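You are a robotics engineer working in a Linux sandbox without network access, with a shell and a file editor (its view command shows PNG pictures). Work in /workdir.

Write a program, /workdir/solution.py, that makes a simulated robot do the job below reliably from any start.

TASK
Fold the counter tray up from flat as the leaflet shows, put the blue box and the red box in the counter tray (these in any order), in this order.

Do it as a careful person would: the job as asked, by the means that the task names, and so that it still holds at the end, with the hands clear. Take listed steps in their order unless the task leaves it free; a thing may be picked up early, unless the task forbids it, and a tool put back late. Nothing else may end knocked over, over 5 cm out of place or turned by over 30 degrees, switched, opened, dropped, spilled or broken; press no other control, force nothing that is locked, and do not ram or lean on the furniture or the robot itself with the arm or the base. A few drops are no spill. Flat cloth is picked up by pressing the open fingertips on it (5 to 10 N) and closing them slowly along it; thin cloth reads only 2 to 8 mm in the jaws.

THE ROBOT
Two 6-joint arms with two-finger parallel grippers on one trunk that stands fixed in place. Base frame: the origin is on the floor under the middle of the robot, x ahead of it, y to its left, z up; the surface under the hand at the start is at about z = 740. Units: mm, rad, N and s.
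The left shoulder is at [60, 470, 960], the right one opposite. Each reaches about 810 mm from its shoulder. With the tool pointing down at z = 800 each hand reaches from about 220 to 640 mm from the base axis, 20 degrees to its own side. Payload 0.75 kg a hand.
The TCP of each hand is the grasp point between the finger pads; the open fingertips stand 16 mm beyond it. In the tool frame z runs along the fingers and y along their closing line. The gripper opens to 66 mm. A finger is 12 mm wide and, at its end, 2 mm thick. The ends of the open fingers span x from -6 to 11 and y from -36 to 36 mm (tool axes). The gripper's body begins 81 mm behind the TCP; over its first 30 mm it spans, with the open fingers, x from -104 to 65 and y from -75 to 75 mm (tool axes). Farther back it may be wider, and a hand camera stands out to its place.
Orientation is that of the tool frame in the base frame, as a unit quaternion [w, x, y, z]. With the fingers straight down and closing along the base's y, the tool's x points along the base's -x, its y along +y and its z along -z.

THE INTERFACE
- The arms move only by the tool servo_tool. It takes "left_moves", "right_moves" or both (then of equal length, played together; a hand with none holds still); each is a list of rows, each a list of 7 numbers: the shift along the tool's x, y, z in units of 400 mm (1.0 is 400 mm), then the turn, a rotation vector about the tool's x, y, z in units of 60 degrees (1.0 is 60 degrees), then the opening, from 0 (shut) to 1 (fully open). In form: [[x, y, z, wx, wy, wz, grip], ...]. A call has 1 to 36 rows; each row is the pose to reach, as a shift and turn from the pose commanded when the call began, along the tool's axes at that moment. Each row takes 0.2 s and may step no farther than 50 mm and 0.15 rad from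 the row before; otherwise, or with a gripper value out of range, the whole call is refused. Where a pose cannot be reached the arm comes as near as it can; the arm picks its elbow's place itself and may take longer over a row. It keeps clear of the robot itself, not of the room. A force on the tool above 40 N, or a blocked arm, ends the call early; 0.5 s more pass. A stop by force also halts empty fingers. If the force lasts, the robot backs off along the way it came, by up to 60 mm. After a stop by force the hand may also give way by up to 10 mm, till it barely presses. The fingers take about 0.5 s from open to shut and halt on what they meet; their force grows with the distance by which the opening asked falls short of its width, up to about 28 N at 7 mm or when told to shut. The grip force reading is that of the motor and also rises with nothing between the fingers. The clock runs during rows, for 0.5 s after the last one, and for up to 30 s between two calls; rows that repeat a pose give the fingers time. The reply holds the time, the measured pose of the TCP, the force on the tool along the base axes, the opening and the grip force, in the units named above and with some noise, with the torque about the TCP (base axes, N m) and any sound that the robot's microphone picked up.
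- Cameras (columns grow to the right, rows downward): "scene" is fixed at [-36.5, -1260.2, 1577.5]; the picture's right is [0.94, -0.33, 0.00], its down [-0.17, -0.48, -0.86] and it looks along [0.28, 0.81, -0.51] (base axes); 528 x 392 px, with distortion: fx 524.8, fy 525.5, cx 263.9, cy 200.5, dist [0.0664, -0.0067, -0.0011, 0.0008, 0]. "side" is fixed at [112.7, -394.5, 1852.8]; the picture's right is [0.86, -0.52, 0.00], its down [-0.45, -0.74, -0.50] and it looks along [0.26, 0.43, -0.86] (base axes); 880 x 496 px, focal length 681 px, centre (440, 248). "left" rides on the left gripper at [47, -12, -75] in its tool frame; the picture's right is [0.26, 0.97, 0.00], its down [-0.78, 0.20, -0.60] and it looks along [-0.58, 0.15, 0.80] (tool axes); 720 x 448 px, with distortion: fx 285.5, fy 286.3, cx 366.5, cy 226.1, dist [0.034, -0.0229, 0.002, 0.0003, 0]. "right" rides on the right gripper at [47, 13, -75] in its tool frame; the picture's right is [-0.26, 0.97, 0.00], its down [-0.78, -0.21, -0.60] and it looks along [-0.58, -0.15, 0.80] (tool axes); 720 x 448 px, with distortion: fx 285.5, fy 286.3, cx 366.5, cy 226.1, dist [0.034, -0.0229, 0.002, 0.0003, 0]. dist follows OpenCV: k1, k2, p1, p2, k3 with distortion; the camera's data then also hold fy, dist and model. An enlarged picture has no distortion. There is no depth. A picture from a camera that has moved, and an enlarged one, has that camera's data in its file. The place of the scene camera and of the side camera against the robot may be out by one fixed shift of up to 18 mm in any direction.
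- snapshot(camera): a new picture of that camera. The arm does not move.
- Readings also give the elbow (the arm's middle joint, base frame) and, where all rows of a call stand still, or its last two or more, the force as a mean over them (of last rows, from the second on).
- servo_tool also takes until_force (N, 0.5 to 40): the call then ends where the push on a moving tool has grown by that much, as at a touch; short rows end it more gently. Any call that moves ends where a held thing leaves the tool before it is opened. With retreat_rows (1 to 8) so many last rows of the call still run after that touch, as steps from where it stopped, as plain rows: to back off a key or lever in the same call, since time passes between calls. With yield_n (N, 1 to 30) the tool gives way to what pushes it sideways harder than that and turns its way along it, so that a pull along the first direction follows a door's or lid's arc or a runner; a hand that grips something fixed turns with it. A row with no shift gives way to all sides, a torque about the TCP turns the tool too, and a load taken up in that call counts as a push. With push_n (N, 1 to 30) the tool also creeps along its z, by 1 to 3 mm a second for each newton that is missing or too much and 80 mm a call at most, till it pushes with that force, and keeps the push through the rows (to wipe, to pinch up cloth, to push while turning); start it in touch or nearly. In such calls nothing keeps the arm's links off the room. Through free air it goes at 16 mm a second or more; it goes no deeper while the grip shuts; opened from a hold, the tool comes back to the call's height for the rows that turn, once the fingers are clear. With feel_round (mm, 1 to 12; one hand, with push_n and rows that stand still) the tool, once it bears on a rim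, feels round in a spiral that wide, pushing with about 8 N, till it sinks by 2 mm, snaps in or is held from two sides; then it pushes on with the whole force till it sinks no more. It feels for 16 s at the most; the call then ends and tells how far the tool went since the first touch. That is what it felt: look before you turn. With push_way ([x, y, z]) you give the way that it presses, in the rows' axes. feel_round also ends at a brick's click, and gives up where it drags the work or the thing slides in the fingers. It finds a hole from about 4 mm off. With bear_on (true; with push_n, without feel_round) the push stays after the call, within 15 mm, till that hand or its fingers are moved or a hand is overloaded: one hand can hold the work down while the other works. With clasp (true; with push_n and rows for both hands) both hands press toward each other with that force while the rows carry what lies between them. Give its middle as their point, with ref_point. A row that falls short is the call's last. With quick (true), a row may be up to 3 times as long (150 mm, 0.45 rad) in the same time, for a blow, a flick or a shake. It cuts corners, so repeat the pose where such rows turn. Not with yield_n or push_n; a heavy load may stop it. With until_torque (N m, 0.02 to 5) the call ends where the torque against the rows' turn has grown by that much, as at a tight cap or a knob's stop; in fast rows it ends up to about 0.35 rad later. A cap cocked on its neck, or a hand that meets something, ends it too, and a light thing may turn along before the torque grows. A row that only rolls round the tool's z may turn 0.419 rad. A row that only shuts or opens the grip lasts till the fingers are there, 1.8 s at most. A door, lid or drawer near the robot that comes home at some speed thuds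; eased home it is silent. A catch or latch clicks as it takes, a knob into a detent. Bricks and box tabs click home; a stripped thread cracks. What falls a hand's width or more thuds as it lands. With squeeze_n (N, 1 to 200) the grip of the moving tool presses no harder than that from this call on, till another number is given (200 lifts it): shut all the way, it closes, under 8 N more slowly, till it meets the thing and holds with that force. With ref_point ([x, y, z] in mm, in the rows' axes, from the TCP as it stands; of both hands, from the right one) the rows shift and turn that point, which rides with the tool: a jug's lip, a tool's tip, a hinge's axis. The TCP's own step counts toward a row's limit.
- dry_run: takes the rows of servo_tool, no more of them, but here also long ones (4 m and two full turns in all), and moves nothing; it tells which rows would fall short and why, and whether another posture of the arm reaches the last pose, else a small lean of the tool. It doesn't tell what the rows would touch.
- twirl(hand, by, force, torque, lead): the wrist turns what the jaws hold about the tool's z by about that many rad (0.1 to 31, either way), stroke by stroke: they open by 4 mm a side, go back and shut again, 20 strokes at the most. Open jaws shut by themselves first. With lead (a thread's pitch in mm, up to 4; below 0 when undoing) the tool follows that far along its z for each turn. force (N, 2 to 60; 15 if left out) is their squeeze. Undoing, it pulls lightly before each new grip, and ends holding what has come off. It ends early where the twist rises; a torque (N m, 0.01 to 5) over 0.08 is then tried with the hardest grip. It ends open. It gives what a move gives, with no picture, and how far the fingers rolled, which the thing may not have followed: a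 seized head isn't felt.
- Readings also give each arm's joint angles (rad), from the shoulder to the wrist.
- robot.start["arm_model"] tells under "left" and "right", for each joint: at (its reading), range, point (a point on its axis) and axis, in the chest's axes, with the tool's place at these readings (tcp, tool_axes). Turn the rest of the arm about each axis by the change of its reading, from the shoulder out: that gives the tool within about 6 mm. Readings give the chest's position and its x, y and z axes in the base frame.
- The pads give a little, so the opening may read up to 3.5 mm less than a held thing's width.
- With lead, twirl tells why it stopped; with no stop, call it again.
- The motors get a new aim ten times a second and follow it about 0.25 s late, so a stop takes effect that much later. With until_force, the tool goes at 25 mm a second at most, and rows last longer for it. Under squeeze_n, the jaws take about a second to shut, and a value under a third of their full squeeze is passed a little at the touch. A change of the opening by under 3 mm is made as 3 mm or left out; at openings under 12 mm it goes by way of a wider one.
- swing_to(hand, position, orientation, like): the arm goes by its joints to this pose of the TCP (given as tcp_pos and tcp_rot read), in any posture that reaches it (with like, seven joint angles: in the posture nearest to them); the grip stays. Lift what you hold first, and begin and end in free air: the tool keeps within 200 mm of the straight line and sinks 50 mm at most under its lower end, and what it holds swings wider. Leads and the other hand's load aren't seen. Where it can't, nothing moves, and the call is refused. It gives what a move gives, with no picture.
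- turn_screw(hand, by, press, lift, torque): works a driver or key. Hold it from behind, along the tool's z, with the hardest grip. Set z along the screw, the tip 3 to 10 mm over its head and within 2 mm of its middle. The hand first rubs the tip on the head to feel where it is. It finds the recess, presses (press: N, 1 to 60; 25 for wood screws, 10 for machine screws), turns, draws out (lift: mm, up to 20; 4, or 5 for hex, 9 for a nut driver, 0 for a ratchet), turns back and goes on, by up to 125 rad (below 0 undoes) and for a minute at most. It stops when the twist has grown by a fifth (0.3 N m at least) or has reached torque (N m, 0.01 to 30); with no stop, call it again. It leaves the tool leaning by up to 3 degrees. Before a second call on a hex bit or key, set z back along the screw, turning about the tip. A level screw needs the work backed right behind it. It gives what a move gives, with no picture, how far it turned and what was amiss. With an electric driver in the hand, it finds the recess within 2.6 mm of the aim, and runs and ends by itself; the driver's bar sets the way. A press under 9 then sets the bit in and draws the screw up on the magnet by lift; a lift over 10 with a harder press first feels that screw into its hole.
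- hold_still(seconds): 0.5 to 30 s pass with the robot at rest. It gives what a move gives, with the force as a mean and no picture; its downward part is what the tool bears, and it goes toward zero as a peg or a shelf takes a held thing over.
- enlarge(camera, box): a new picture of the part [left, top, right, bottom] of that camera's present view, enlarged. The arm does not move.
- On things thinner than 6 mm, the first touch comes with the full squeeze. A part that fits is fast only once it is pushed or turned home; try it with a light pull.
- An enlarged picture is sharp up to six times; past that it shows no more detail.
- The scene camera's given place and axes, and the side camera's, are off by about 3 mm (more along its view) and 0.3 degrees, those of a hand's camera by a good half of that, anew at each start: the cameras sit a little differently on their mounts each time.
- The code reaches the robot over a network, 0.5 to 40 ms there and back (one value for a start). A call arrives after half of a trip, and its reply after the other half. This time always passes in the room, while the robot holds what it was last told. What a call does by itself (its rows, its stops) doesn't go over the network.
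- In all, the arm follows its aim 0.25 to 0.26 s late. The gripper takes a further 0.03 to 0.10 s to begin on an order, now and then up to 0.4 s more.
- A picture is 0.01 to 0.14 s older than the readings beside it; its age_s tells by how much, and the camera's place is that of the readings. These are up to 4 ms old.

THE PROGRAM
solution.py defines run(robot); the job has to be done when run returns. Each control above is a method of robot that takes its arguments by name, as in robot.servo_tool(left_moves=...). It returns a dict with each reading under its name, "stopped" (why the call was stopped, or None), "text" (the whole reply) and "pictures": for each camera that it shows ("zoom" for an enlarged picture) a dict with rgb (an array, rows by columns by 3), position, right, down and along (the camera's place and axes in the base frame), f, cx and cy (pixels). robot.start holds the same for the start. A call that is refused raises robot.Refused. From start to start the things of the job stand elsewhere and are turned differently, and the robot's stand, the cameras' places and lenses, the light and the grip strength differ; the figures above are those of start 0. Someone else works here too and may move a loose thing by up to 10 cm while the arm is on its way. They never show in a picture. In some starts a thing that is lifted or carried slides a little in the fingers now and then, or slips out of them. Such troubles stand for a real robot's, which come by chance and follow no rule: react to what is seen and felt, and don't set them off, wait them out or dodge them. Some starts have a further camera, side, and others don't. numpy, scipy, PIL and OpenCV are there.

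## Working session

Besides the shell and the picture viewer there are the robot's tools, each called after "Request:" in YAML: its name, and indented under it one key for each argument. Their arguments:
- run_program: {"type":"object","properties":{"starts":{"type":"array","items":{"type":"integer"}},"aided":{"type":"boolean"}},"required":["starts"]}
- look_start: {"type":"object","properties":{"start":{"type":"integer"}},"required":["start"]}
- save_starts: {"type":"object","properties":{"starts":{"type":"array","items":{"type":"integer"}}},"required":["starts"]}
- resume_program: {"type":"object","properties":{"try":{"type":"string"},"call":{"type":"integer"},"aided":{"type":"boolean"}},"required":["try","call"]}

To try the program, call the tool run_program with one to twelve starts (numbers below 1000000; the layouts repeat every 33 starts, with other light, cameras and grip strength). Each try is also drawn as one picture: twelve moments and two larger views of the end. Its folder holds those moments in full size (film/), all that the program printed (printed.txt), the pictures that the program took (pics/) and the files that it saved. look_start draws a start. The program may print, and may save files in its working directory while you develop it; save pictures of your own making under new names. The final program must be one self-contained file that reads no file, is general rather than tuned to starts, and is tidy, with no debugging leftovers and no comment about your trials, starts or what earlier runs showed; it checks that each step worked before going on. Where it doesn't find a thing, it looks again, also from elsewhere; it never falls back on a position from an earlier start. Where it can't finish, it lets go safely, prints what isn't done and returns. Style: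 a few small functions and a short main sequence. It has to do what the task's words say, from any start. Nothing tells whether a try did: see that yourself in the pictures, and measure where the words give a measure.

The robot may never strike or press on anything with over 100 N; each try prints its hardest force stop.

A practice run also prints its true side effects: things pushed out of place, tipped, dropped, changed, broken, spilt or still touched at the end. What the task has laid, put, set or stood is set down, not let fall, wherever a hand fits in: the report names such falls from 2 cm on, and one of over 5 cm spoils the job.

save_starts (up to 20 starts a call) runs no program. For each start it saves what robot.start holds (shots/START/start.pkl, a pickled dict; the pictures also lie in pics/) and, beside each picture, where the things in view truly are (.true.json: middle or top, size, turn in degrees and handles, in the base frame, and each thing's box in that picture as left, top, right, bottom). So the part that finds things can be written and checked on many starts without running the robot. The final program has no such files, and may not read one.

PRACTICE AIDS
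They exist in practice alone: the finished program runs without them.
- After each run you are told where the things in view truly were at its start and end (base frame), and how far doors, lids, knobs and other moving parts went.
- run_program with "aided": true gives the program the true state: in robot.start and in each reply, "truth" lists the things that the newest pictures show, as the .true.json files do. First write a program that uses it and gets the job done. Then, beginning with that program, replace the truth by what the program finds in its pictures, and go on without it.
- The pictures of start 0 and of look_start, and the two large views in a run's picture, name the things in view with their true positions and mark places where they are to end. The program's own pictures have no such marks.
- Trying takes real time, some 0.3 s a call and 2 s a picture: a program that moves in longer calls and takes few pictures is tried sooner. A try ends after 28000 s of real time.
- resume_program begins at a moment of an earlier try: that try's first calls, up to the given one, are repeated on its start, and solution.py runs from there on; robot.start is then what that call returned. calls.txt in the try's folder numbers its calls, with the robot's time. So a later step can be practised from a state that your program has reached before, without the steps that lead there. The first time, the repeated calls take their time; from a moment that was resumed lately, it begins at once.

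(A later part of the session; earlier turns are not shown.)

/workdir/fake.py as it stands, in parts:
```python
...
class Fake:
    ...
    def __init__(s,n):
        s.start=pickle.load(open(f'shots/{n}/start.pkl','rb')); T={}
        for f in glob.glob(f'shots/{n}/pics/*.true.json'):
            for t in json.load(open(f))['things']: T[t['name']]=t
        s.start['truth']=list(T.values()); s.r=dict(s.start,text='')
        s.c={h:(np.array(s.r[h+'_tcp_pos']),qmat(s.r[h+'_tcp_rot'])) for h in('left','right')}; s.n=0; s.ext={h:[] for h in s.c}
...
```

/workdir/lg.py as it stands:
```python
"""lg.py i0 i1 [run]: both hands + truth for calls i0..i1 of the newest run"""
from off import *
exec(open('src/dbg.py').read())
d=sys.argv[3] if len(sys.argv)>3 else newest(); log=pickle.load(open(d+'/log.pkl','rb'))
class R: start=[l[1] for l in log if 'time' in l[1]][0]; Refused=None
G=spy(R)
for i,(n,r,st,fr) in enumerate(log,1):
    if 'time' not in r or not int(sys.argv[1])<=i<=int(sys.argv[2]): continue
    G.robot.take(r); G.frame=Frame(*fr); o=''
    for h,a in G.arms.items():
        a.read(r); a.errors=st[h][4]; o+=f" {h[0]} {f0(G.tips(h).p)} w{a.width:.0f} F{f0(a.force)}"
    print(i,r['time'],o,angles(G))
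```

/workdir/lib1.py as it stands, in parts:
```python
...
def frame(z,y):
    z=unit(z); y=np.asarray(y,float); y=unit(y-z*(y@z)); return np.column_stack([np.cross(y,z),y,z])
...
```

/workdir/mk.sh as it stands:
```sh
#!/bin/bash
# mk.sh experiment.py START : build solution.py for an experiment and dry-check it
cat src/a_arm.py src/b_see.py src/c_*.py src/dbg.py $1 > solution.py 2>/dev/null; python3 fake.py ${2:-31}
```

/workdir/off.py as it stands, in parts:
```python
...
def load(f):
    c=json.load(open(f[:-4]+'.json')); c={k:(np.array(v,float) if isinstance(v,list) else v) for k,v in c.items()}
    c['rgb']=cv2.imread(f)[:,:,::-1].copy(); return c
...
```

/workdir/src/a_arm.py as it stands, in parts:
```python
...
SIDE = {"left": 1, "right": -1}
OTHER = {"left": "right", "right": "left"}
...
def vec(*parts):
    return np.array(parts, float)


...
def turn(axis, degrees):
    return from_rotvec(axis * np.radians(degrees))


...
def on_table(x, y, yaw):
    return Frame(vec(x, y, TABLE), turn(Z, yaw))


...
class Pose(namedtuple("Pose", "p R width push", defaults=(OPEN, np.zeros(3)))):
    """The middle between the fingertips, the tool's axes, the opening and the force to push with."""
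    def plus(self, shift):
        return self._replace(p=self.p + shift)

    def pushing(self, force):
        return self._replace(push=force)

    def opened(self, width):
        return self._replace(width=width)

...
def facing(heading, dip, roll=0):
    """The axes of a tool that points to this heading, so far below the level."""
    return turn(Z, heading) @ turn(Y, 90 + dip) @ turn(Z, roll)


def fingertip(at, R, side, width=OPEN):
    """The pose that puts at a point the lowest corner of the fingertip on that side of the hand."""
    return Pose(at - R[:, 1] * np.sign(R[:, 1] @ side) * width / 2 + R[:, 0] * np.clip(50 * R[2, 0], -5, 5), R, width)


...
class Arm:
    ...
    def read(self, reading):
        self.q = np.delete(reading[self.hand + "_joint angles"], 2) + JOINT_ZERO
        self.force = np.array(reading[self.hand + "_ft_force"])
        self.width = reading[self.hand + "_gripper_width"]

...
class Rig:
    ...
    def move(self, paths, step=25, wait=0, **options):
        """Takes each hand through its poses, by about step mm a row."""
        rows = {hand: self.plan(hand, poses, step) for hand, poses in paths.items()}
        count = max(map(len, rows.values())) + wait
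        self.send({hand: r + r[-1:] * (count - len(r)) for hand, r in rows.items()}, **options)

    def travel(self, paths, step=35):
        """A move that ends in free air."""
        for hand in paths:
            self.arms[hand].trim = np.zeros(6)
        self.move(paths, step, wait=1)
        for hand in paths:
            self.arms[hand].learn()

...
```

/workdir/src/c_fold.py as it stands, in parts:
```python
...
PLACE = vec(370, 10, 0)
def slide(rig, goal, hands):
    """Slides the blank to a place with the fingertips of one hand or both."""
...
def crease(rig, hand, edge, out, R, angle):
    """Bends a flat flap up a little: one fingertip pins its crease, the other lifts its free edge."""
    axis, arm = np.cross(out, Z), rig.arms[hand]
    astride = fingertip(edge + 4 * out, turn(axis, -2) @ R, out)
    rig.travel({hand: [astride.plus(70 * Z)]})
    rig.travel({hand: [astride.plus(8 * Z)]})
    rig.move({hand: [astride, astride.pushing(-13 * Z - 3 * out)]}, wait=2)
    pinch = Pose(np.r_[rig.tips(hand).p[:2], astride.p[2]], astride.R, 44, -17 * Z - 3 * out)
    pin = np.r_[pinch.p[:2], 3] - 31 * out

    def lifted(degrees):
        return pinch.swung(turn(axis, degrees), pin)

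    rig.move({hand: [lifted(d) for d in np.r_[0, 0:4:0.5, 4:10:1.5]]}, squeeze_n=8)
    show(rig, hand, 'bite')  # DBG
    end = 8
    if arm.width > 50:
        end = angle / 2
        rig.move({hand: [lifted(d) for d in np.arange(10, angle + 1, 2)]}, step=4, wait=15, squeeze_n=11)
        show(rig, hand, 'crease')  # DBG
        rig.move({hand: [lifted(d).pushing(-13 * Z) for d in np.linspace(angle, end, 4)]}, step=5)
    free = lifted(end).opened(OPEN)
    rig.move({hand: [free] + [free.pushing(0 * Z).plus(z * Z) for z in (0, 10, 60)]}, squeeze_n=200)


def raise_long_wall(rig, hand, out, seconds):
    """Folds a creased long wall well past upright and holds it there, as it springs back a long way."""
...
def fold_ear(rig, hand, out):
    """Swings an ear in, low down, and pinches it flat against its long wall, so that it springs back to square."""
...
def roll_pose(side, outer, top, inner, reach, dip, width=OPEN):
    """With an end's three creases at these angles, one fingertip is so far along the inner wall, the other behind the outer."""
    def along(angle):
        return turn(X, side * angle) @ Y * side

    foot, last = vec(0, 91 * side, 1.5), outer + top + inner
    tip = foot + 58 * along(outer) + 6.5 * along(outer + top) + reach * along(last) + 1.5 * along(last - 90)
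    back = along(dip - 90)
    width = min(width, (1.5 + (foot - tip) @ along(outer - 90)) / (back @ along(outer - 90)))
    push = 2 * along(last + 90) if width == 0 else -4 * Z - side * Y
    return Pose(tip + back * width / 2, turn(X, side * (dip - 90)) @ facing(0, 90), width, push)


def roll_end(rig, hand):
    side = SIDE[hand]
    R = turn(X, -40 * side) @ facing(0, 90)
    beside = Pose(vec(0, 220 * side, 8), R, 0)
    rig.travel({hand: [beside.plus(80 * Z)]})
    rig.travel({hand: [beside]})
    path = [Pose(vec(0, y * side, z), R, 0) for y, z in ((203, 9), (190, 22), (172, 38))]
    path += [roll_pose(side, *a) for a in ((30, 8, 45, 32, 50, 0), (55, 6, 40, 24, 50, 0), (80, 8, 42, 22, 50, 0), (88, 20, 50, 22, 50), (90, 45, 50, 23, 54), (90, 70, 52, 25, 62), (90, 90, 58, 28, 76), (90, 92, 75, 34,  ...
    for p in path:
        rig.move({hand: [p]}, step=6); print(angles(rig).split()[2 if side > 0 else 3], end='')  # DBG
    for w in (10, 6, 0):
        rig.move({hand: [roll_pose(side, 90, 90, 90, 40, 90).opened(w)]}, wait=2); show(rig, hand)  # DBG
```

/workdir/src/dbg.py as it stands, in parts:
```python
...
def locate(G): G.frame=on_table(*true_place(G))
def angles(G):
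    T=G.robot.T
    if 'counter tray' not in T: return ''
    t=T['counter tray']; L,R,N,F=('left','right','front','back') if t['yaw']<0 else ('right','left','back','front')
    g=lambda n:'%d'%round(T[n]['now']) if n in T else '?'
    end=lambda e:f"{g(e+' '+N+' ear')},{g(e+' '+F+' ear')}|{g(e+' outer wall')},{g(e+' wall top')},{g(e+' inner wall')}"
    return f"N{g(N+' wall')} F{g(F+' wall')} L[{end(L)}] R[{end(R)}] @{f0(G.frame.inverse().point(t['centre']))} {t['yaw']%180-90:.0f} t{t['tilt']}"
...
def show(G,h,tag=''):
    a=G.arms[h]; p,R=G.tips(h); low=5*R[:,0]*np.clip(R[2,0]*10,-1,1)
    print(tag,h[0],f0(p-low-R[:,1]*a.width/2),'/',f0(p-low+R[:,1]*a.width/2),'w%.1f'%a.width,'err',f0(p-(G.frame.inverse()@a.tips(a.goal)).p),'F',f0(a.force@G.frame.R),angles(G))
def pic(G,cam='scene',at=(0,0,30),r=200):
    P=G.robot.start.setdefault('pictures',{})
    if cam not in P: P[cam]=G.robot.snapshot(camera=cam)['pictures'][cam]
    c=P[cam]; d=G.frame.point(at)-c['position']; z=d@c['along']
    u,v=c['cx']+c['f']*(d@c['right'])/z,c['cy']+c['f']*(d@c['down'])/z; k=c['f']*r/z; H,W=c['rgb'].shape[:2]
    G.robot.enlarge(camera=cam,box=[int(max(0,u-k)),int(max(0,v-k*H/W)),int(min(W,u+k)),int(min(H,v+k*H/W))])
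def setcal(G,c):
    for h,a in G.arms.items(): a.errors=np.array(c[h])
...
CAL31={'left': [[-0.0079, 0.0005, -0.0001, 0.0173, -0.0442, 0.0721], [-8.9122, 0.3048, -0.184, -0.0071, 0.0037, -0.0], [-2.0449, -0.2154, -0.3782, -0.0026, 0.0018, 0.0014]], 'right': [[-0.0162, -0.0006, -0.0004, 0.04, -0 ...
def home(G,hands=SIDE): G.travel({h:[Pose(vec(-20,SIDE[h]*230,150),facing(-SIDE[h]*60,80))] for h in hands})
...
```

Request:
run_program:
  starts: [31]
  aided: true

```text
start 31: the program ran to its end; ended at 81 s after 46 calls; force stops 0; side effects: none; picture: runs/031_start31/film.png
truly, at the start (base frame, mm): counter tray middle [393.0, 17.0, 741.0], turned 85.0 degrees; blue box middle [496.0, 421.0, 761.0], turned 148.0 degrees; counter tray inside top [389.0, 17.0, 743.0], turned 85.0 degrees; red box middle [563.0, -255.0, 761.0], turned -28.0 degrees; long anchor bolt middle [357.0, -570.0, 798.0], turned -90.0 degrees; long anchor bolt middle [301.0, -570.0, 798.0], turned -90.0 degrees; long anchor bolt middle [413.0, -570.0, 798.0], turned -90.0 degrees; long anchor bolt middle [469.0, -570.0, 798.0], turned -90.0 degrees; long slit sleeve middle [357.0, -510.0, 786.0], turned -115.0 degrees; long slit sleeve middle [301.0, -510.0, 786.0], turned -80.0 degrees; drilled bolt holder middle [385.0, -540.0, 757.0], turned -90.0 degrees; long slit sleeve middle [413.0, -510.0, 786.0], turned -55.0 degrees; long slit sleeve middle [469.0, -510.0, 786.0], turned -90.0 degrees; counter tray right inner wall middle [409.0, 200.0, 741.0], turned to 0.0 degrees (shut 90.0, open 0.0); counter tray right wall top middle [407.0, 169.0, 741.0], turned to 0.0 degrees (shut 90.0, open 0.0); counter tray right back ear middle [312.0, 140.0, 741.0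], turned to 0.0 degrees (shut 90.0, open 0.0)
truly, at the end (base frame, mm): counter tray middle [394.0, 15.0, 742.0], turned 85.0 degrees; blue box middle [496.0, 421.0, 761.0], turned 148.0 degrees; counter tray inside top [390.0, 16.0, 743.0], turned 85.0 degrees; red box middle [563.0, -255.0, 761.0], turned -28.0 degrees; counter tray right wall top middle [406.0, 167.0, 742.0], turned to 0.2 degrees (shut 90.0, open 0.0); counter tray right inner wall middle [409.0, 199.0, 742.0], turned to 0.0 degrees (shut 90.0, open 0.0); counter tray right outer wall middle [403.0, 135.0, 742.0], turned to -0.0 degrees (shut 90.0, open 0.0); counter tray right front ear middle [494.0, 123.0, 742.0], turned to 0.0 degrees (shut 90.0, open 0.0); counter tray right back ear middle [312.0, 138.0, 742.0], turned to 0.0 degrees (shut 90.0, open 0.0); counter tray left inner wall middle [379.0, -168.0, 742.0], turned to 0.0 degrees (shut 90.0, open 0.0); counter tray left wall top middle [381.0, -137.0, 742.0], turned to 0.3 degrees (shut 90.0, open 0.0); counter tray left outer wall middle [384.0, -104.0, 742.0], turned to -0.0 degrees (shut 90.0, open 0.0); counter tray front wall middle [487.0, 8.0, 742.0], turned to 0.0 degrees (shut 90.0, open 0.0); counter tray back wall middle [301.0, 23.0, 742.0], turned to 0.0 degrees (shut 90.0, open 0.0); counter tray left back ear middle [293.0, -93.0, 742.0], turned to 0.1 degrees (shut 90.0, open 0.0); counter tray left front ear middle [476.0, -108.0, 742.0], turned to 0.1 degrees (shut 90.0, open 0.0)
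truly, parts that move: counter tray right inner wall turns from 90 (shut) to 0 (open) degrees: 0 at the start, 0 to 9 on the way, 0 at the end; counter tray right wall top turns from 90 (shut) to 0 (open) degrees: 0 at the start, 0 to 9.8 on the way, 0.2 at the end; counter tray right back ear turns from 90 (shut) to 0 (open) degrees: 0 at the start, 0 to 0 on the way, 0 at the end; counter tray left inner wall turns from 90 (shut) to 0 (open) degrees: 0 at the start, 0 to 13.4 on the way, 0 at the end; counter tray left wall top turns from 90 (shut) to 0 (open) degrees: 0 at the start, 0 to 14.1 on the way, 0.3 at the end; counter tray left outer wall turns from 90 (shut) to 0 (open) degrees: 0 at the start, -0.1 to 0 on the way, -0 at the end; counter tray right outer wall turns from 90 (shut) to 0 (open) degrees: 0 at the start, 0 to 0 on the way, -0 at the end; counter tray left back ear turns from 90 (shut) to 0 (open) degrees: 0 at the start, 0 to 0.1 on the way, 0.1 at the end
6:2.8,3.6,w61 9:3.9,5.6,w61 12:5.5,6.9,w61 15:7.2,8.2,w61 18:9.1,9.2,w61 21:11.0,10.9,w60 24:12.5,12.1,w60 27:14.1,13.4,w60 30:0.3,0.0,w46 33:0.3,0.0,w43 36:0.3,0.0,w43 39:0.3,0.0,w43 42:0.3,0.0,w43 45:0.3,0.0,w43 48:0.3,0.0,w43 N0 F0 L[0,0|0,0,0] R[0,0|0,0,0] @0,-9,2 -5 t0
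6:3.2,3.1,w62 9:4.6,4.4,w62 12:6.4,6.0,w62 15:8.0,7.3,w62 18:9.8,9.0,w61 21:0.1,0.0,w61 24:0.1,0.0,w43 27:0.0,0.0,w43 30:0.0,0.0,w43 33:0.1,0.0,w43 36:0.1,0.0,w43 39:0.1,0.0,w42 42:0.1,0.0,w43 45:0.1,0.0,w43 48:0.1,0.0,w42 N0 F0 L[0,0|0,0,0] R[0,0|0,0,0] @1,7,2 -5 t0
```

```bash
cd /workdir && python3 - <<'EOF'
import pickle,numpy as np
L=pickle.load(open('/workdir/runs/031_start31/log.pkl','rb'))
for h,r0,r1 in(('right',7,19),('left',28,37)):
    print([(L[i][1][h+'_gripper_width'],L[i][1][h+'_grip_force']) for i in range(r0,r1)])
EOF
python3 lg.py 8 19 | cut -c1-8,37-200;python3 lg.py 29 37 | cut -c1-40,65-200
```

```text
[(66.0, 0.3), (62.4, 8.3), (60.8, 3.5), (60.8, 3.7), (60.8, 3.8), (60.8, 3.4), (60.8, 3.2), (60.4, 2.2), (60.4, 1.9), (60.4, 1.5), (46.4, 0.1), (43.2, 0.0)]
[(65.6, 0.1), (61.6, 6.8), (61.6, 3.4), (61.6, 3.0), (61.6, 2.7), (61.6, 2.2), (61.2, 1.9), (60.8, 0.2), (43.2, 0.1)]
8 16.7   4,-181,5 w66 F-5,-2,20 N0 F0 L[0,0|0,0,0] R[0,0|0,0,0] @0,0,1 -5 t0
9 20.6   4,-181,6 w62 F-8,-10,17 N0 F0 L[0,0|0,0,0] R[0,0|0,2,2] @0,-2,2 -5 t0
10 22.1 r 4,-182,8 w61 F-6,-10,17 N0 F0 L[0,0|0,0,0] R[0,0|0,3,4] @0,-2,2 -5 t0
11 23.2 r 4,-182,9 w61 F-6,-7,16 N0 F0 L[0,0|0,0,0] R[0,0|0,4,6] @0,-2,2 -5 t0
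12 24.4 r 4,-181,10 w61 F-6,-8,16 N0 F0 L[0,0|0,0,0] R[0,0|0,6,7] @0,-2,2 -5 t0
13 25.6 r 4,-181,12 w61 F-6,-6,16 N0 F0 L[0,0|0,0,0] R[0,0|0,7,8] @0,-2,1 -5 t0
14 26.7 r 4,-180,14 w61 F-4,-6,14 N0 F0 L[0,0|0,0,0] R[0,0|0,9,9] @0,-2,1 -5 t0
15 27.8 r 4,-180,15 w60 F-5,-7,16 N0 F0 L[0,0|0,0,0] R[0,0|0,11,11] @0,-2,1 -5 t0
16 28.9 r 4,-179,17 w60 F-5,-6,15 N0 F0 L[0,0|0,0,0] R[0,0|0,12,12] @0,-2,1 -5 t0
17 30.1 r 4,-178,18 w60 F-5,-4,15 N0 F0 L[0,0|0,0,0] R[0,0|0,14,13] @0,-2,1 -5 t0
18 31.7 r 4,-177,17 w46 F-2,-1,11 N0 F0 L[0,0|0,0,0] R[0,0|0,0,0] @0,-8,2 -5 t0
19 32.8 r 4,-180,16 w43 F-4,-5,10 N0 F0 L[0,0|0,0,0] R[0,0|0,0,0] @0,-12,2 -5 t0
29 50.7  l 4,180,4 w66 F-4,0,21 r -21,-2 L[0,0|0,0,0] R[0,0|0,0,0] @0,0,2 -5 t0
30 59.4  l 5,181,6 w62 F-7,7,16 r -22,-2 L[0,0|0,2,2] R[0,0|0,0,0] @1,1,2 -5 t0
31 60.4  l 5,180,8 w62 F-7,6,16 r -22,-2 L[0,0|0,3,3] R[0,0|0,0,0] @1,1,2 -5 t0
32 61.7  l 5,180,9 w62 F-5,6,14 r -22,-2 L[0,0|0,5,4] R[0,0|0,0,0] @1,1,2 -5 t0
33 62.8  l 5,179,11 w62 F-6,4,16 r -22,-0 L[0,0|0,6,6] R[0,0|0,0,0] @1,1,2 -5 t0
34 63.9  l 5,179,12 w62 F-4,4,13 r -22,-0 L[0,0|0,8,7] R[0,0|0,0,0] @1,1,2 -5 t0
35 65.0  l 4,179,13 w61 F-7,4,15 r -22,-0 L[0,0|0,10,9] R[0,0|0,0,0] @1,1,2 -5 t0
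36 66.2  l 5,178,16 w61 F-4,1,12 r -22,-0 L[0,0|0,0,0] R[0,0|0,0,0] @1,1,2 -5 t0
37 67.4  l 4,179,13 w43 F-4,1,9 r -22,-2 L[0,0|0,0,0] R[0,0|0,0,0] @0,9,2 -5 t0
```

```bash
cd /workdir
python3 - <<'EOF'
s=open('src/c_fold.py').read()
s=s.replace("rig.move({hand: [lifted(d) for d in np.arange(10, angle + 1, 2)]}, step=4, wait=15, squeeze_n=11)",
"bite = arm.width\n        rig.move({hand: [lifted(d).opened(bite - 2.5 - d / 9) for d in np.arange(10, angle + 1, 2)]}, step=8, wait=5, squeeze_n=200)")
s=s.replace("[lifted(d).pushing(-13 * Z) for d","[lifted(d).opened(bite - 2.5 - d / 9).pushing(-13 * Z) for d").replace("turn(axis, -2) @ R, out)","turn(axis, -2.3) @ R, out)")
s=s.replace("push = 2 * along(last + 90) if width == 0 else -4 * Z - side * Y","push = (1 + (top > 0)) * along(last + 90)")
i=s.index('def roll_end(')
s=s[:i]+'''def hold_far_wall(rig, hand):
    """Grips the far long wall and presses the tray down by it."""
    lean = turn(Y, 8)
    grip = Pose(vec(64, 42 * SIDE[hand], 1.5) + lean @ (36 * Z), lean @ facing(-90 * SIDE[hand], 57), 40)
    rig.travel({hand: [grip.plus(lean @ (70 * Z))]})
    rig.travel({hand: [grip]})
    grip = grip.opened(0)
    rig.move({hand: [grip] * 4 + [grip.pushing(-force * lean @ Z) for force in (6, 13, 13, 13, 8)]})
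    return grip


def roll_end(rig, hand, grip):
    side, holder = SIDE[hand], OTHER[hand]

    def under(angle, reach):
        return fingertip(vec(25, 91 * side, 1.5) + reach * side * turn(X, side * angle) @ Y, turn(X, -52 * side) @ facing(0, 90), -Z)

    rig.travel({hand: [under(2, 134).plus(80 * Z)]})
    rig.travel({hand: [under(2, 134)]})
    rig.move({holder: [grip, grip.plus(28 * Z)]}, step=8, wait=1)
    show(rig, holder, 'lift'); print(rig.robot.T[OTHER[hand] + ' inner wall']['centre'])  # DBG
    rig.move({hand: [under(2, 104)]}, step=10)
    pic(rig)  # DBG
    rig.move({holder: [grip] + [grip.pushing(-force * Z) for force in (6, 13, 13, 13, 8)]}, step=8)
    show(rig, holder, 'down')  # DBG
    rig.move({hand: [under(angle, 104).pushing(turn(X, side * angle) @ Z) for angle in range(2, 70, 6)]}, step=12)
    show(rig, hand, 'up')  # DBG
    rig.move({hand: [under(50, 104), under(30, 104), under(20, 110), under(20, 150)]}, step=12)
    locate(rig)  # DBG
    path = [roll_pose(side, *a) for a in ((28, 0, 0, 28, 50, 0), (45, 0, 0, 28, 50, 0), (65, 0, 0, 28, 50, 0), (85, 0, 0, 28, 50, 0), (92, 18, 14, 30, 50, 0), (92, 45, 10, 30, 50), (90, 75, 10, 30, 52), (90, 95, 20, 32, 58), (90, 100, 40, 35, 72), (90, 95, 65, 38, 85))]
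    start = Pose(vec(0, 200 * side, 26), path[0].R, 0)
    rig.travel({hand: [start.plus(45 * side * Y), start]}, step=15)
    for p in path[1:]:
        rig.move({hand: [p]}, step=6); print(angles(rig).split()[2 if side > 0 else 3], end='')  # DBG
    for w in (10, 6, 0):
        rig.move({hand: [roll_pose(side, 90, 90, 90, 40, 88).opened(w)]}, wait=2); show(rig, hand)  # DBG
    done = roll_pose(side, 90, 90, 90, 40, 88).opened(35).pushing(0 * Z)
    rig.move({hand: [done] * 3 + [done.plus(70 * Z)], holder: [grip, grip.opened(30), grip.opened(30), grip.opened(30).plus(60 * Z)]})
    print(angles(rig))  # DBG


'''
open('src/c_fold.py','w').write(s)
EOF
cat > e15.py <<'EOF'
def exp(G):
    setcal(G,CAL31); locate(G)
    G.travel({h:[Pose(vec(-20,s*230,200),facing(-s*45,90))] for h,s in SIDE.items()})
    slide(G,on_table(*PLACE),SIDE); locate(G); print(G.frame.p)
    for o in(X,-X):
        crease(G,'left',121.3*o+70*Y,o,facing(-90,82+5*o[0]),38-2*o[0]); locate(G)
    home(G,['left'])
    for o in(X,-X):
        raise_long_wall(G,'left',o,[25]); locate(G)
    for h in SIDE:
        home(G); locate(G)
        g=hold_far_wall(G,OTHER[h]); locate(G)
        for o in(X,-X): fold_ear(G,h,o); locate(G)
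        G.travel({h:[Pose(vec(0,200*SIDE[h],130),facing(-60*SIDE[h],70))]})
        roll_end(G,h,g)
    home(G); pic(G)
EOF
sed -i "s/T\[t\['name'\]\]=t$/T[t['name']]=t/" fake.py; ./mk.sh e15.py
```

```text
!! joint jump 5 left [ 0.7  1.1  0.7  0.1  1.4 -1. ] [ 0.7  1.3  0.3  0.   1.6 -1. ]
!! joint jump 16 left [ 0.6  1.1  0.8  0.5  1.4 -1.2] [ 0.6  1.3  0.4  0.5  1.5 -1.1]
Traceback (most recent call last):
  File "/workdir/fake.py", line 29, in <module>
    with contextlib.redirect_stdout(io.StringIO()): runpy.run_path('solution.py')['run'](F)
                                                    ~~~~~~~~~~~~~~~~~~~~~~~~~~~~~~~~~~~~^^^
  File "solution.py", line 615, in run
    try: exp(G)
         ~~~^^^
  File "solution.py", line 636, in exp
    roll_end(G,h,g)
    ~~~~~~~~^^^^^^^
  File "solution.py", line 550, in roll_end
    show(rig, holder, 'lift'); print(rig.robot.T[OTHER[hand] + ' inner wall']['centre'])  # DBG
                                     ~~~~~~~~~~~^^^^^^^^^^^^^^^^^^^^^^^^^^^^^
KeyError: 'left inner wall'
```

Request:
run_program:
  starts: [31]
  aided: true

```text
start 31: the program ran to its end; ended at 317 s after 113 calls; force stops 0; side effects: none; picture: runs/032_start31/film.png
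truly, at the start (base frame, mm): counter tray middle [393.0, 17.0, 741.0], turned 85.0 degrees; blue box middle [496.0, 421.0, 761.0], turned 148.0 degrees; counter tray inside top [389.0, 17.0, 743.0], turned 85.0 degrees; red box middle [563.0, -255.0, 761.0], turned -28.0 degrees; long anchor bolt middle [357.0, -570.0, 798.0], turned -90.0 degrees; long anchor bolt middle [301.0, -570.0, 798.0], turned -90.0 degrees; long anchor bolt middle [413.0, -570.0, 798.0], turned -90.0 degrees; long anchor bolt middle [469.0, -570.0, 798.0], turned -90.0 degrees; long slit sleeve middle [357.0, -510.0, 786.0], turned -115.0 degrees; long slit sleeve middle [301.0, -510.0, 786.0], turned -80.0 degrees; drilled bolt holder middle [385.0, -540.0, 757.0], turned -90.0 degrees; long slit sleeve middle [413.0, -510.0, 786.0], turned -55.0 degrees; long slit sleeve middle [469.0, -510.0, 786.0], turned -90.0 degrees; counter tray right inner wall middle [409.0, 200.0, 741.0], turned to 0.0 degrees (shut 90.0, open 0.0); counter tray right wall top middle [407.0, 169.0, 741.0], turned to 0.0 degrees (shut 90.0, open 0.0); counter tray right back ear middle [312.0, 140.0, 741.0], turned to 0.0 degrees (shut 90.0, open 0.0)
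truly, at the end (base frame, mm): counter tray middle [406.0, 23.0, 742.0], turned 85.0 degrees; blue box middle [496.0, 421.0, 761.0], turned 148.0 degrees; counter tray inside top [402.0, 23.0, 743.0], turned 85.0 degrees; red box middle [563.0, -255.0, 761.0], turned -28.0 degrees; counter tray left inner wall middle [390.0, -161.0, 742.0], turned to -0.0 degrees (shut 90.0, open 0.0); counter tray right inner wall middle [422.0, 206.0, 742.0], turned to -0.0 degrees (shut 90.0, open 0.0); counter tray left wall top middle [393.0, -129.0, 742.0], turned to 0.0 degrees (shut 90.0, open 0.0); counter tray right wall top middle [420.0, 175.0, 741.0], turned to 0.0 degrees (shut 90.0, open 0.0); counter tray left back ear middle [320.0, -86.0, 766.0], turned to -2.8 degrees (shut 90.0, open 0.0); counter tray right back ear middle [341.0, 145.0, 767.0], turned to -1.3 degrees (shut 90.0, open 0.0); counter tray left outer wall middle [396.0, -97.0, 742.0], turned to -0.0 degrees (shut 90.0, open 0.0); counter tray right outer wall middle [417.0, 142.0, 741.0], turned to 0.0 degrees (shut 90.0, open 0.0); counter tray left front ear middle [488.0, -101.0, 742.0], turned to 0.9 degrees (shut 90.0, open 0.0); counter tray right front ear middle [508.0, 130.0, 742.0], turned to 0.5 degrees (shut 90.0, open 0.0); counter tray back wall middle [331.0, 29.0, 768.0], turned to 66.6 degrees (shut 90.0, open 0.0); counter tray front wall middle [499.0, 15.0, 742.0], turned to 0.0 degrees (shut 90.0, open 0.0)
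truly, parts that move: counter tray right inner wall turns from 90 (shut) to 0 (open) degrees: 0 at the start, 0 to 0 on the way, -0 at the end; counter tray right wall top turns from 90 (shut) to 0 (open) degrees: 0 at the start, 0 to 0 on the way, 0 at the end; counter tray right back ear turns from 90 (shut) to 0 (open) degrees: 0 at the start, -9.7 to 0 on the way, -1.3 at the end; counter tray left inner wall turns from 90 (shut) to 0 (open) degrees: 0 at the start, 0 to 0 on the way, -0 at the end; counter tray left wall top turns from 90 (shut) to 0 (open) degrees: 0 at the start, 0 to 0.1 on the way, 0 at the end; counter tray left outer wall turns from 90 (shut) to 0 (open) degrees: 0 at the start, -0.1 to 2.8 on the way, -0 at the end; counter tray right outer wall turns from 90 (shut) to 0 (open) degrees: 0 at the start, 0 to 1 on the way, 0 at the end; counter tray left back ear turns from 90 (shut) to 0 (open) degrees: 0 at the start, -13.1 to 0 on the way, -2.8 at the end
0,4,19 N7 F0 L[0,0|0,0,0] R[0,0|0,0,0] @0,0,2 -1 t0
134 l -38,55,46 / 25,54,28 w66.0 err -8,0,-6 F 9,-7,-4 N7 F0 L[0,0|0,0,0] R[0,0|0,0,0] @-3,3,1 1 t0
N7 F0 L[0,0|0,0,0] R[0,0|0,0,0] @-3,2,1 1 t0
134 l -34,55,35 / 30,55,52 w66.0 err -1,0,1 F -9,7,7 N107 F0 L[0,0|0,0,0] R[0,0|0,0,0] @14,2,1 -6 t0
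N66 F0 L[0,0|0,0,0] R[0,0|0,0,0] @14,2,1 -6 t0
ear l 58,53,10 / 66,53,10 w8.0 err -2,-2,1 F -10,6,3 N66 F0 L[0,0|0,0,0] R[0,0|0,0,0] @0,0,1 -6 t0
N66 F0 L[0,0|0,0,0] R[0,0|0,0,0] @0,0,1 -6 t0
ear l -67,55,11 / -60,55,11 w7.2 err 0,-1,2 F 3,-3,2 N80 F0 L[-1,1|0,0,0] R[0,0|0,0,0] @2,-25,2 -7 t0
N66 F0 L[-1,1|0,0,0] R[0,0|0,0,0] @7,-23,2 -9 t0
lift r 69,-46,62 / 69,-46,62 w0.0 err 0,0,0 F -2,-1,-5 N66 F0 L[-1,1|0,0,0] R[0,0|0,0,0] @0,0,2 -9 t0
[424.0, 173.0, 742.0]
down r 62,-56,11 / 62,-56,11 w0.0 err -7,-9,-24 F -2,-1,1 N66 F0 L[-1,1|0,0,0] R[0,0|0,0,0] @0,0,2 -9 t0
up l 24,88,151 / 24,129,99 w66.0 err -1,-1,1 F 0,1,-4 N66 F0 L[-1,1|0,0,0] R[0,0|0,0,0] @0,0,2 -9 t0
L[-1,1|0,0,0]L[-1,1|0,0,0]L[-1,1|0,0,0]L[-1,1|0,0,0]L[-1,1|0,0,0]L[-1,1|0,0,0]L[-1,1|0,0,0]L[-1,1|0,0,0]L[-1,1|0,0,0] l 2,86,20 / 2,96,20 w10.0 err 2,3,0 F -8,7,2 N66 F0 L[-1,1|0,0,0] R[0,0|0,0,0] @0,0,2 -9 t0
 l 2,88,20 / 2,93,20 w5.2 err 2,3,0 F -4,3,2 N66 F0 L[-1,1|0,0,0] R[0,0|0,0,0] @0,0,2 -9 t0
 l 2,91,19 / 2,91,19 w0.0 err 2,3,-1 F -4,3,2 N66 F0 L[-1,1|0,0,0] R[0,0|0,0,0] @0,0,2 -9 t0
N66 F0 L[-1,1|0,0,0] R[0,0|0,0,0] @0,0,2 -9 t0
ear r 68,-55,10 / 60,-55,10 w8.0 err 0,1,0 F -8,-8,2 N66 F0 L[-1,1|0,0,0] R[0,0|0,0,0] @0,0,2 -9 t0
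N66 F0 L[-1,1|0,0,0] R[0,0|0,0,0] @0,0,2 -9 t0
ear r -60,-54,10 / -66,-54,10 w6.8 err 1,2,0 F -2,-4,3 N81 F0 L[-1,0|0,0,0] R[-3,1|0,0,0] @2,34,2 -7 t0
N67 F0 L[-1,0|0,0,0] R[-3,1|0,0,0] @6,33,2 -5 t0
lift l 70,47,64 / 70,47,64 w0.0 err 1,1,2 F 4,-3,-4 N67 F0 L[-1,0|0,0,0] R[-3,1|0,0,0] @0,0,2 -5 t0
[390.0, -161.0, 742.0]
down l 61,54,9 / 61,54,9 w0.0 err -8,8,-26 F -4,2,0 N67 F0 L[-1,0|0,0,0] R[-3,1|0,0,0] @0,0,2 -5 t0
up r 24,-129,98 / 24,-88,150 w66.0 err -1,1,0 F -5,-6,1 N67 F0 L[-1,0|0,0,0] R[-3,1|0,0,0] @0,0,2 -5 t0
R[-3,1|0,0,0]R[-3,1|0,0,0]R[-3,1|0,0,0]R[-3,1|0,0,0]R[-3,1|0,0,0]R[-3,1|0,0,0]R[-3,1|0,0,0]R[-3,1|0,0,0]R[-3,1|0,0,0] r 1,-95,17 / 1,-85,18 w9.6 err 1,-2,-2 F -8,-11,1 N67 F0 L[-1,0|0,0,0] R[-3,1|0,0,0] @0,0,2 -5 t0
 r 1,-93,18 / 1,-87,18 w5.6 err 1,-2,-1 F -3,-4,2 N67 F0 L[-1,0|0,0,0] R[-3,1|0,0,0] @0,0,2 -5 t0
 r 1,-90,18 / 1,-90,18 w0.0 err 1,-2,-1 F -3,-6,2 N67 F0 L[-1,0|0,0,0] R[-3,1|0,0,0] @0,0,2 -5 t0
N67 F0 L[-1,0|0,0,0] R[-3,1|0,0,0] @0,0,2 -5 t0
```

```bash
cd /workdir && python3 lg.py 7 19 | cut -c1-38,60-200; python3 - <<'EOF'
import pickle,numpy as np
L=pickle.load(open('/workdir/runs/032_start31/log.pkl','rb'))
print([(L[i][1]['left_gripper_width'],L[i][1]['left_grip_force']) for i in range(6,18)])
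EOF
```

```text
7 15.4  l 92,68,1 w66 F-8,11,19 r -20,N0 F0 L[0,0|0,0,0] R[0,0|0,0,0] @0,0,1 -2 t0
8 18.5  l 91,69,6 w63 F14,-9,12 r -20,N0 F9 L[0,0|0,0,0] R[0,0|0,0,0] @0,0,1 -1 t0
9 23.3  l 83,69,19 w57 F8,-7,11 r -20,N0 F0 L[0,0|0,0,0] R[0,0|0,0,0] @-1,0,2 -1 t0
10 28.4  l 88,68,12 w58 F-8,7,17 r -20 N0 F0 L[0,0|0,0,0] R[0,0|0,0,0] @-1,0,2 -1 t0
11 29.9  l 91,69,70 w66 F-1,1,-4 r -20 N0 F0 L[0,0|0,0,0] R[0,0|0,0,0] @-2,0,1 -1 t0
12 31.8  l -92,66,73 w66 F6,-8,-3 r -23 N0 F0 L[0,0|0,0,0] R[0,0|0,0,0] @0,0,1 -1 t0
13 33.0  l -94,66,11 w66 F1,-2,4 r -22 N0 F0 L[0,0|0,0,0] R[0,0|0,0,0] @0,0,1 -1 t0
14 34.3  l -94,66,3 w66 F-6,4,21 r -22 N0 F0 L[0,0|0,0,0] R[0,0|0,0,0] @0,0,2 -1 t0
15 37.4  l -92,67,8 w59 F-8,8,21 r -23 N8 F0 L[0,0|0,0,0] R[0,0|0,0,0] @-1,0,2 -1 t0
16 42.2  l -85,67,20 w51 F-10,4,19 r --2 N7 F0 L[0,0|0,0,0] R[0,0|0,0,0] @0,0,2 -1 t0
17 46.0  l -91,67,13 w55 F6,-7,8 r -23 N7 F0 L[0,0|0,0,0] R[0,0|0,0,0] @0,0,2 -1 t0
18 47.5  l -93,66,71 w66 F0,1,-6 r -23 N7 F0 L[0,0|0,0,0] R[0,0|0,0,0] @4,-1,1 -1 t0
19 49.5  l -20,229,149 w66 F7,-7,-2 r ,-1 N7 F0 L[0,0|0,0,0] R[0,0|0,0,0] @0,0,1 -1 t0
[(65.6, 0.0), (62.8, 5.2), (56.8, 0.1), (58.0, 0.1), (66.0, 0.1), (66.0, 0.1), (66.0, 0.0), (66.0, 0.1), (59.2, 5.0), (51.2, 0.1), (55.2, 0.0), (66.0, 0.0)]
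```

```bash
cd /workdir && ls && cat mk.sh && wc -l src/*.py
```

```text
an1.py
an10.py
an11.py
an12.py
an13.py
an2.py
an3.py
an4.py
an5.py
an6.py
an7.py
an8.py
an9.py
cal.pkl
e1.py
e10.py
e11.py
e12.py
e13.py
e14.py
e15.py
e16.py
e2.py
e3.py
e4.py
e5.py
e6.py
e7.py
e8.py
e9.py
fake.py
kin.py
last.sh
lg.py
lib0.py
lib1.py
log.pkl
mk.sh
mont.py
off.py
pics
pnp.py
runs
shots
solution.py
src
start0
summ.py
v
vis0.py
#!/bin/bash
# mk.sh experiment.py START : build solution.py for an experiment and dry-check it
cat src/a_arm.py src/b_see.py src/c_*.py src/dbg.py $1 > solution.py 2>/dev/null; python3 fake.py ${2:-31}
  300 src/a_arm.py
  120 src/b_see.py
  150 src/c_fold.py
   51 src/dbg.py
  621 total
```

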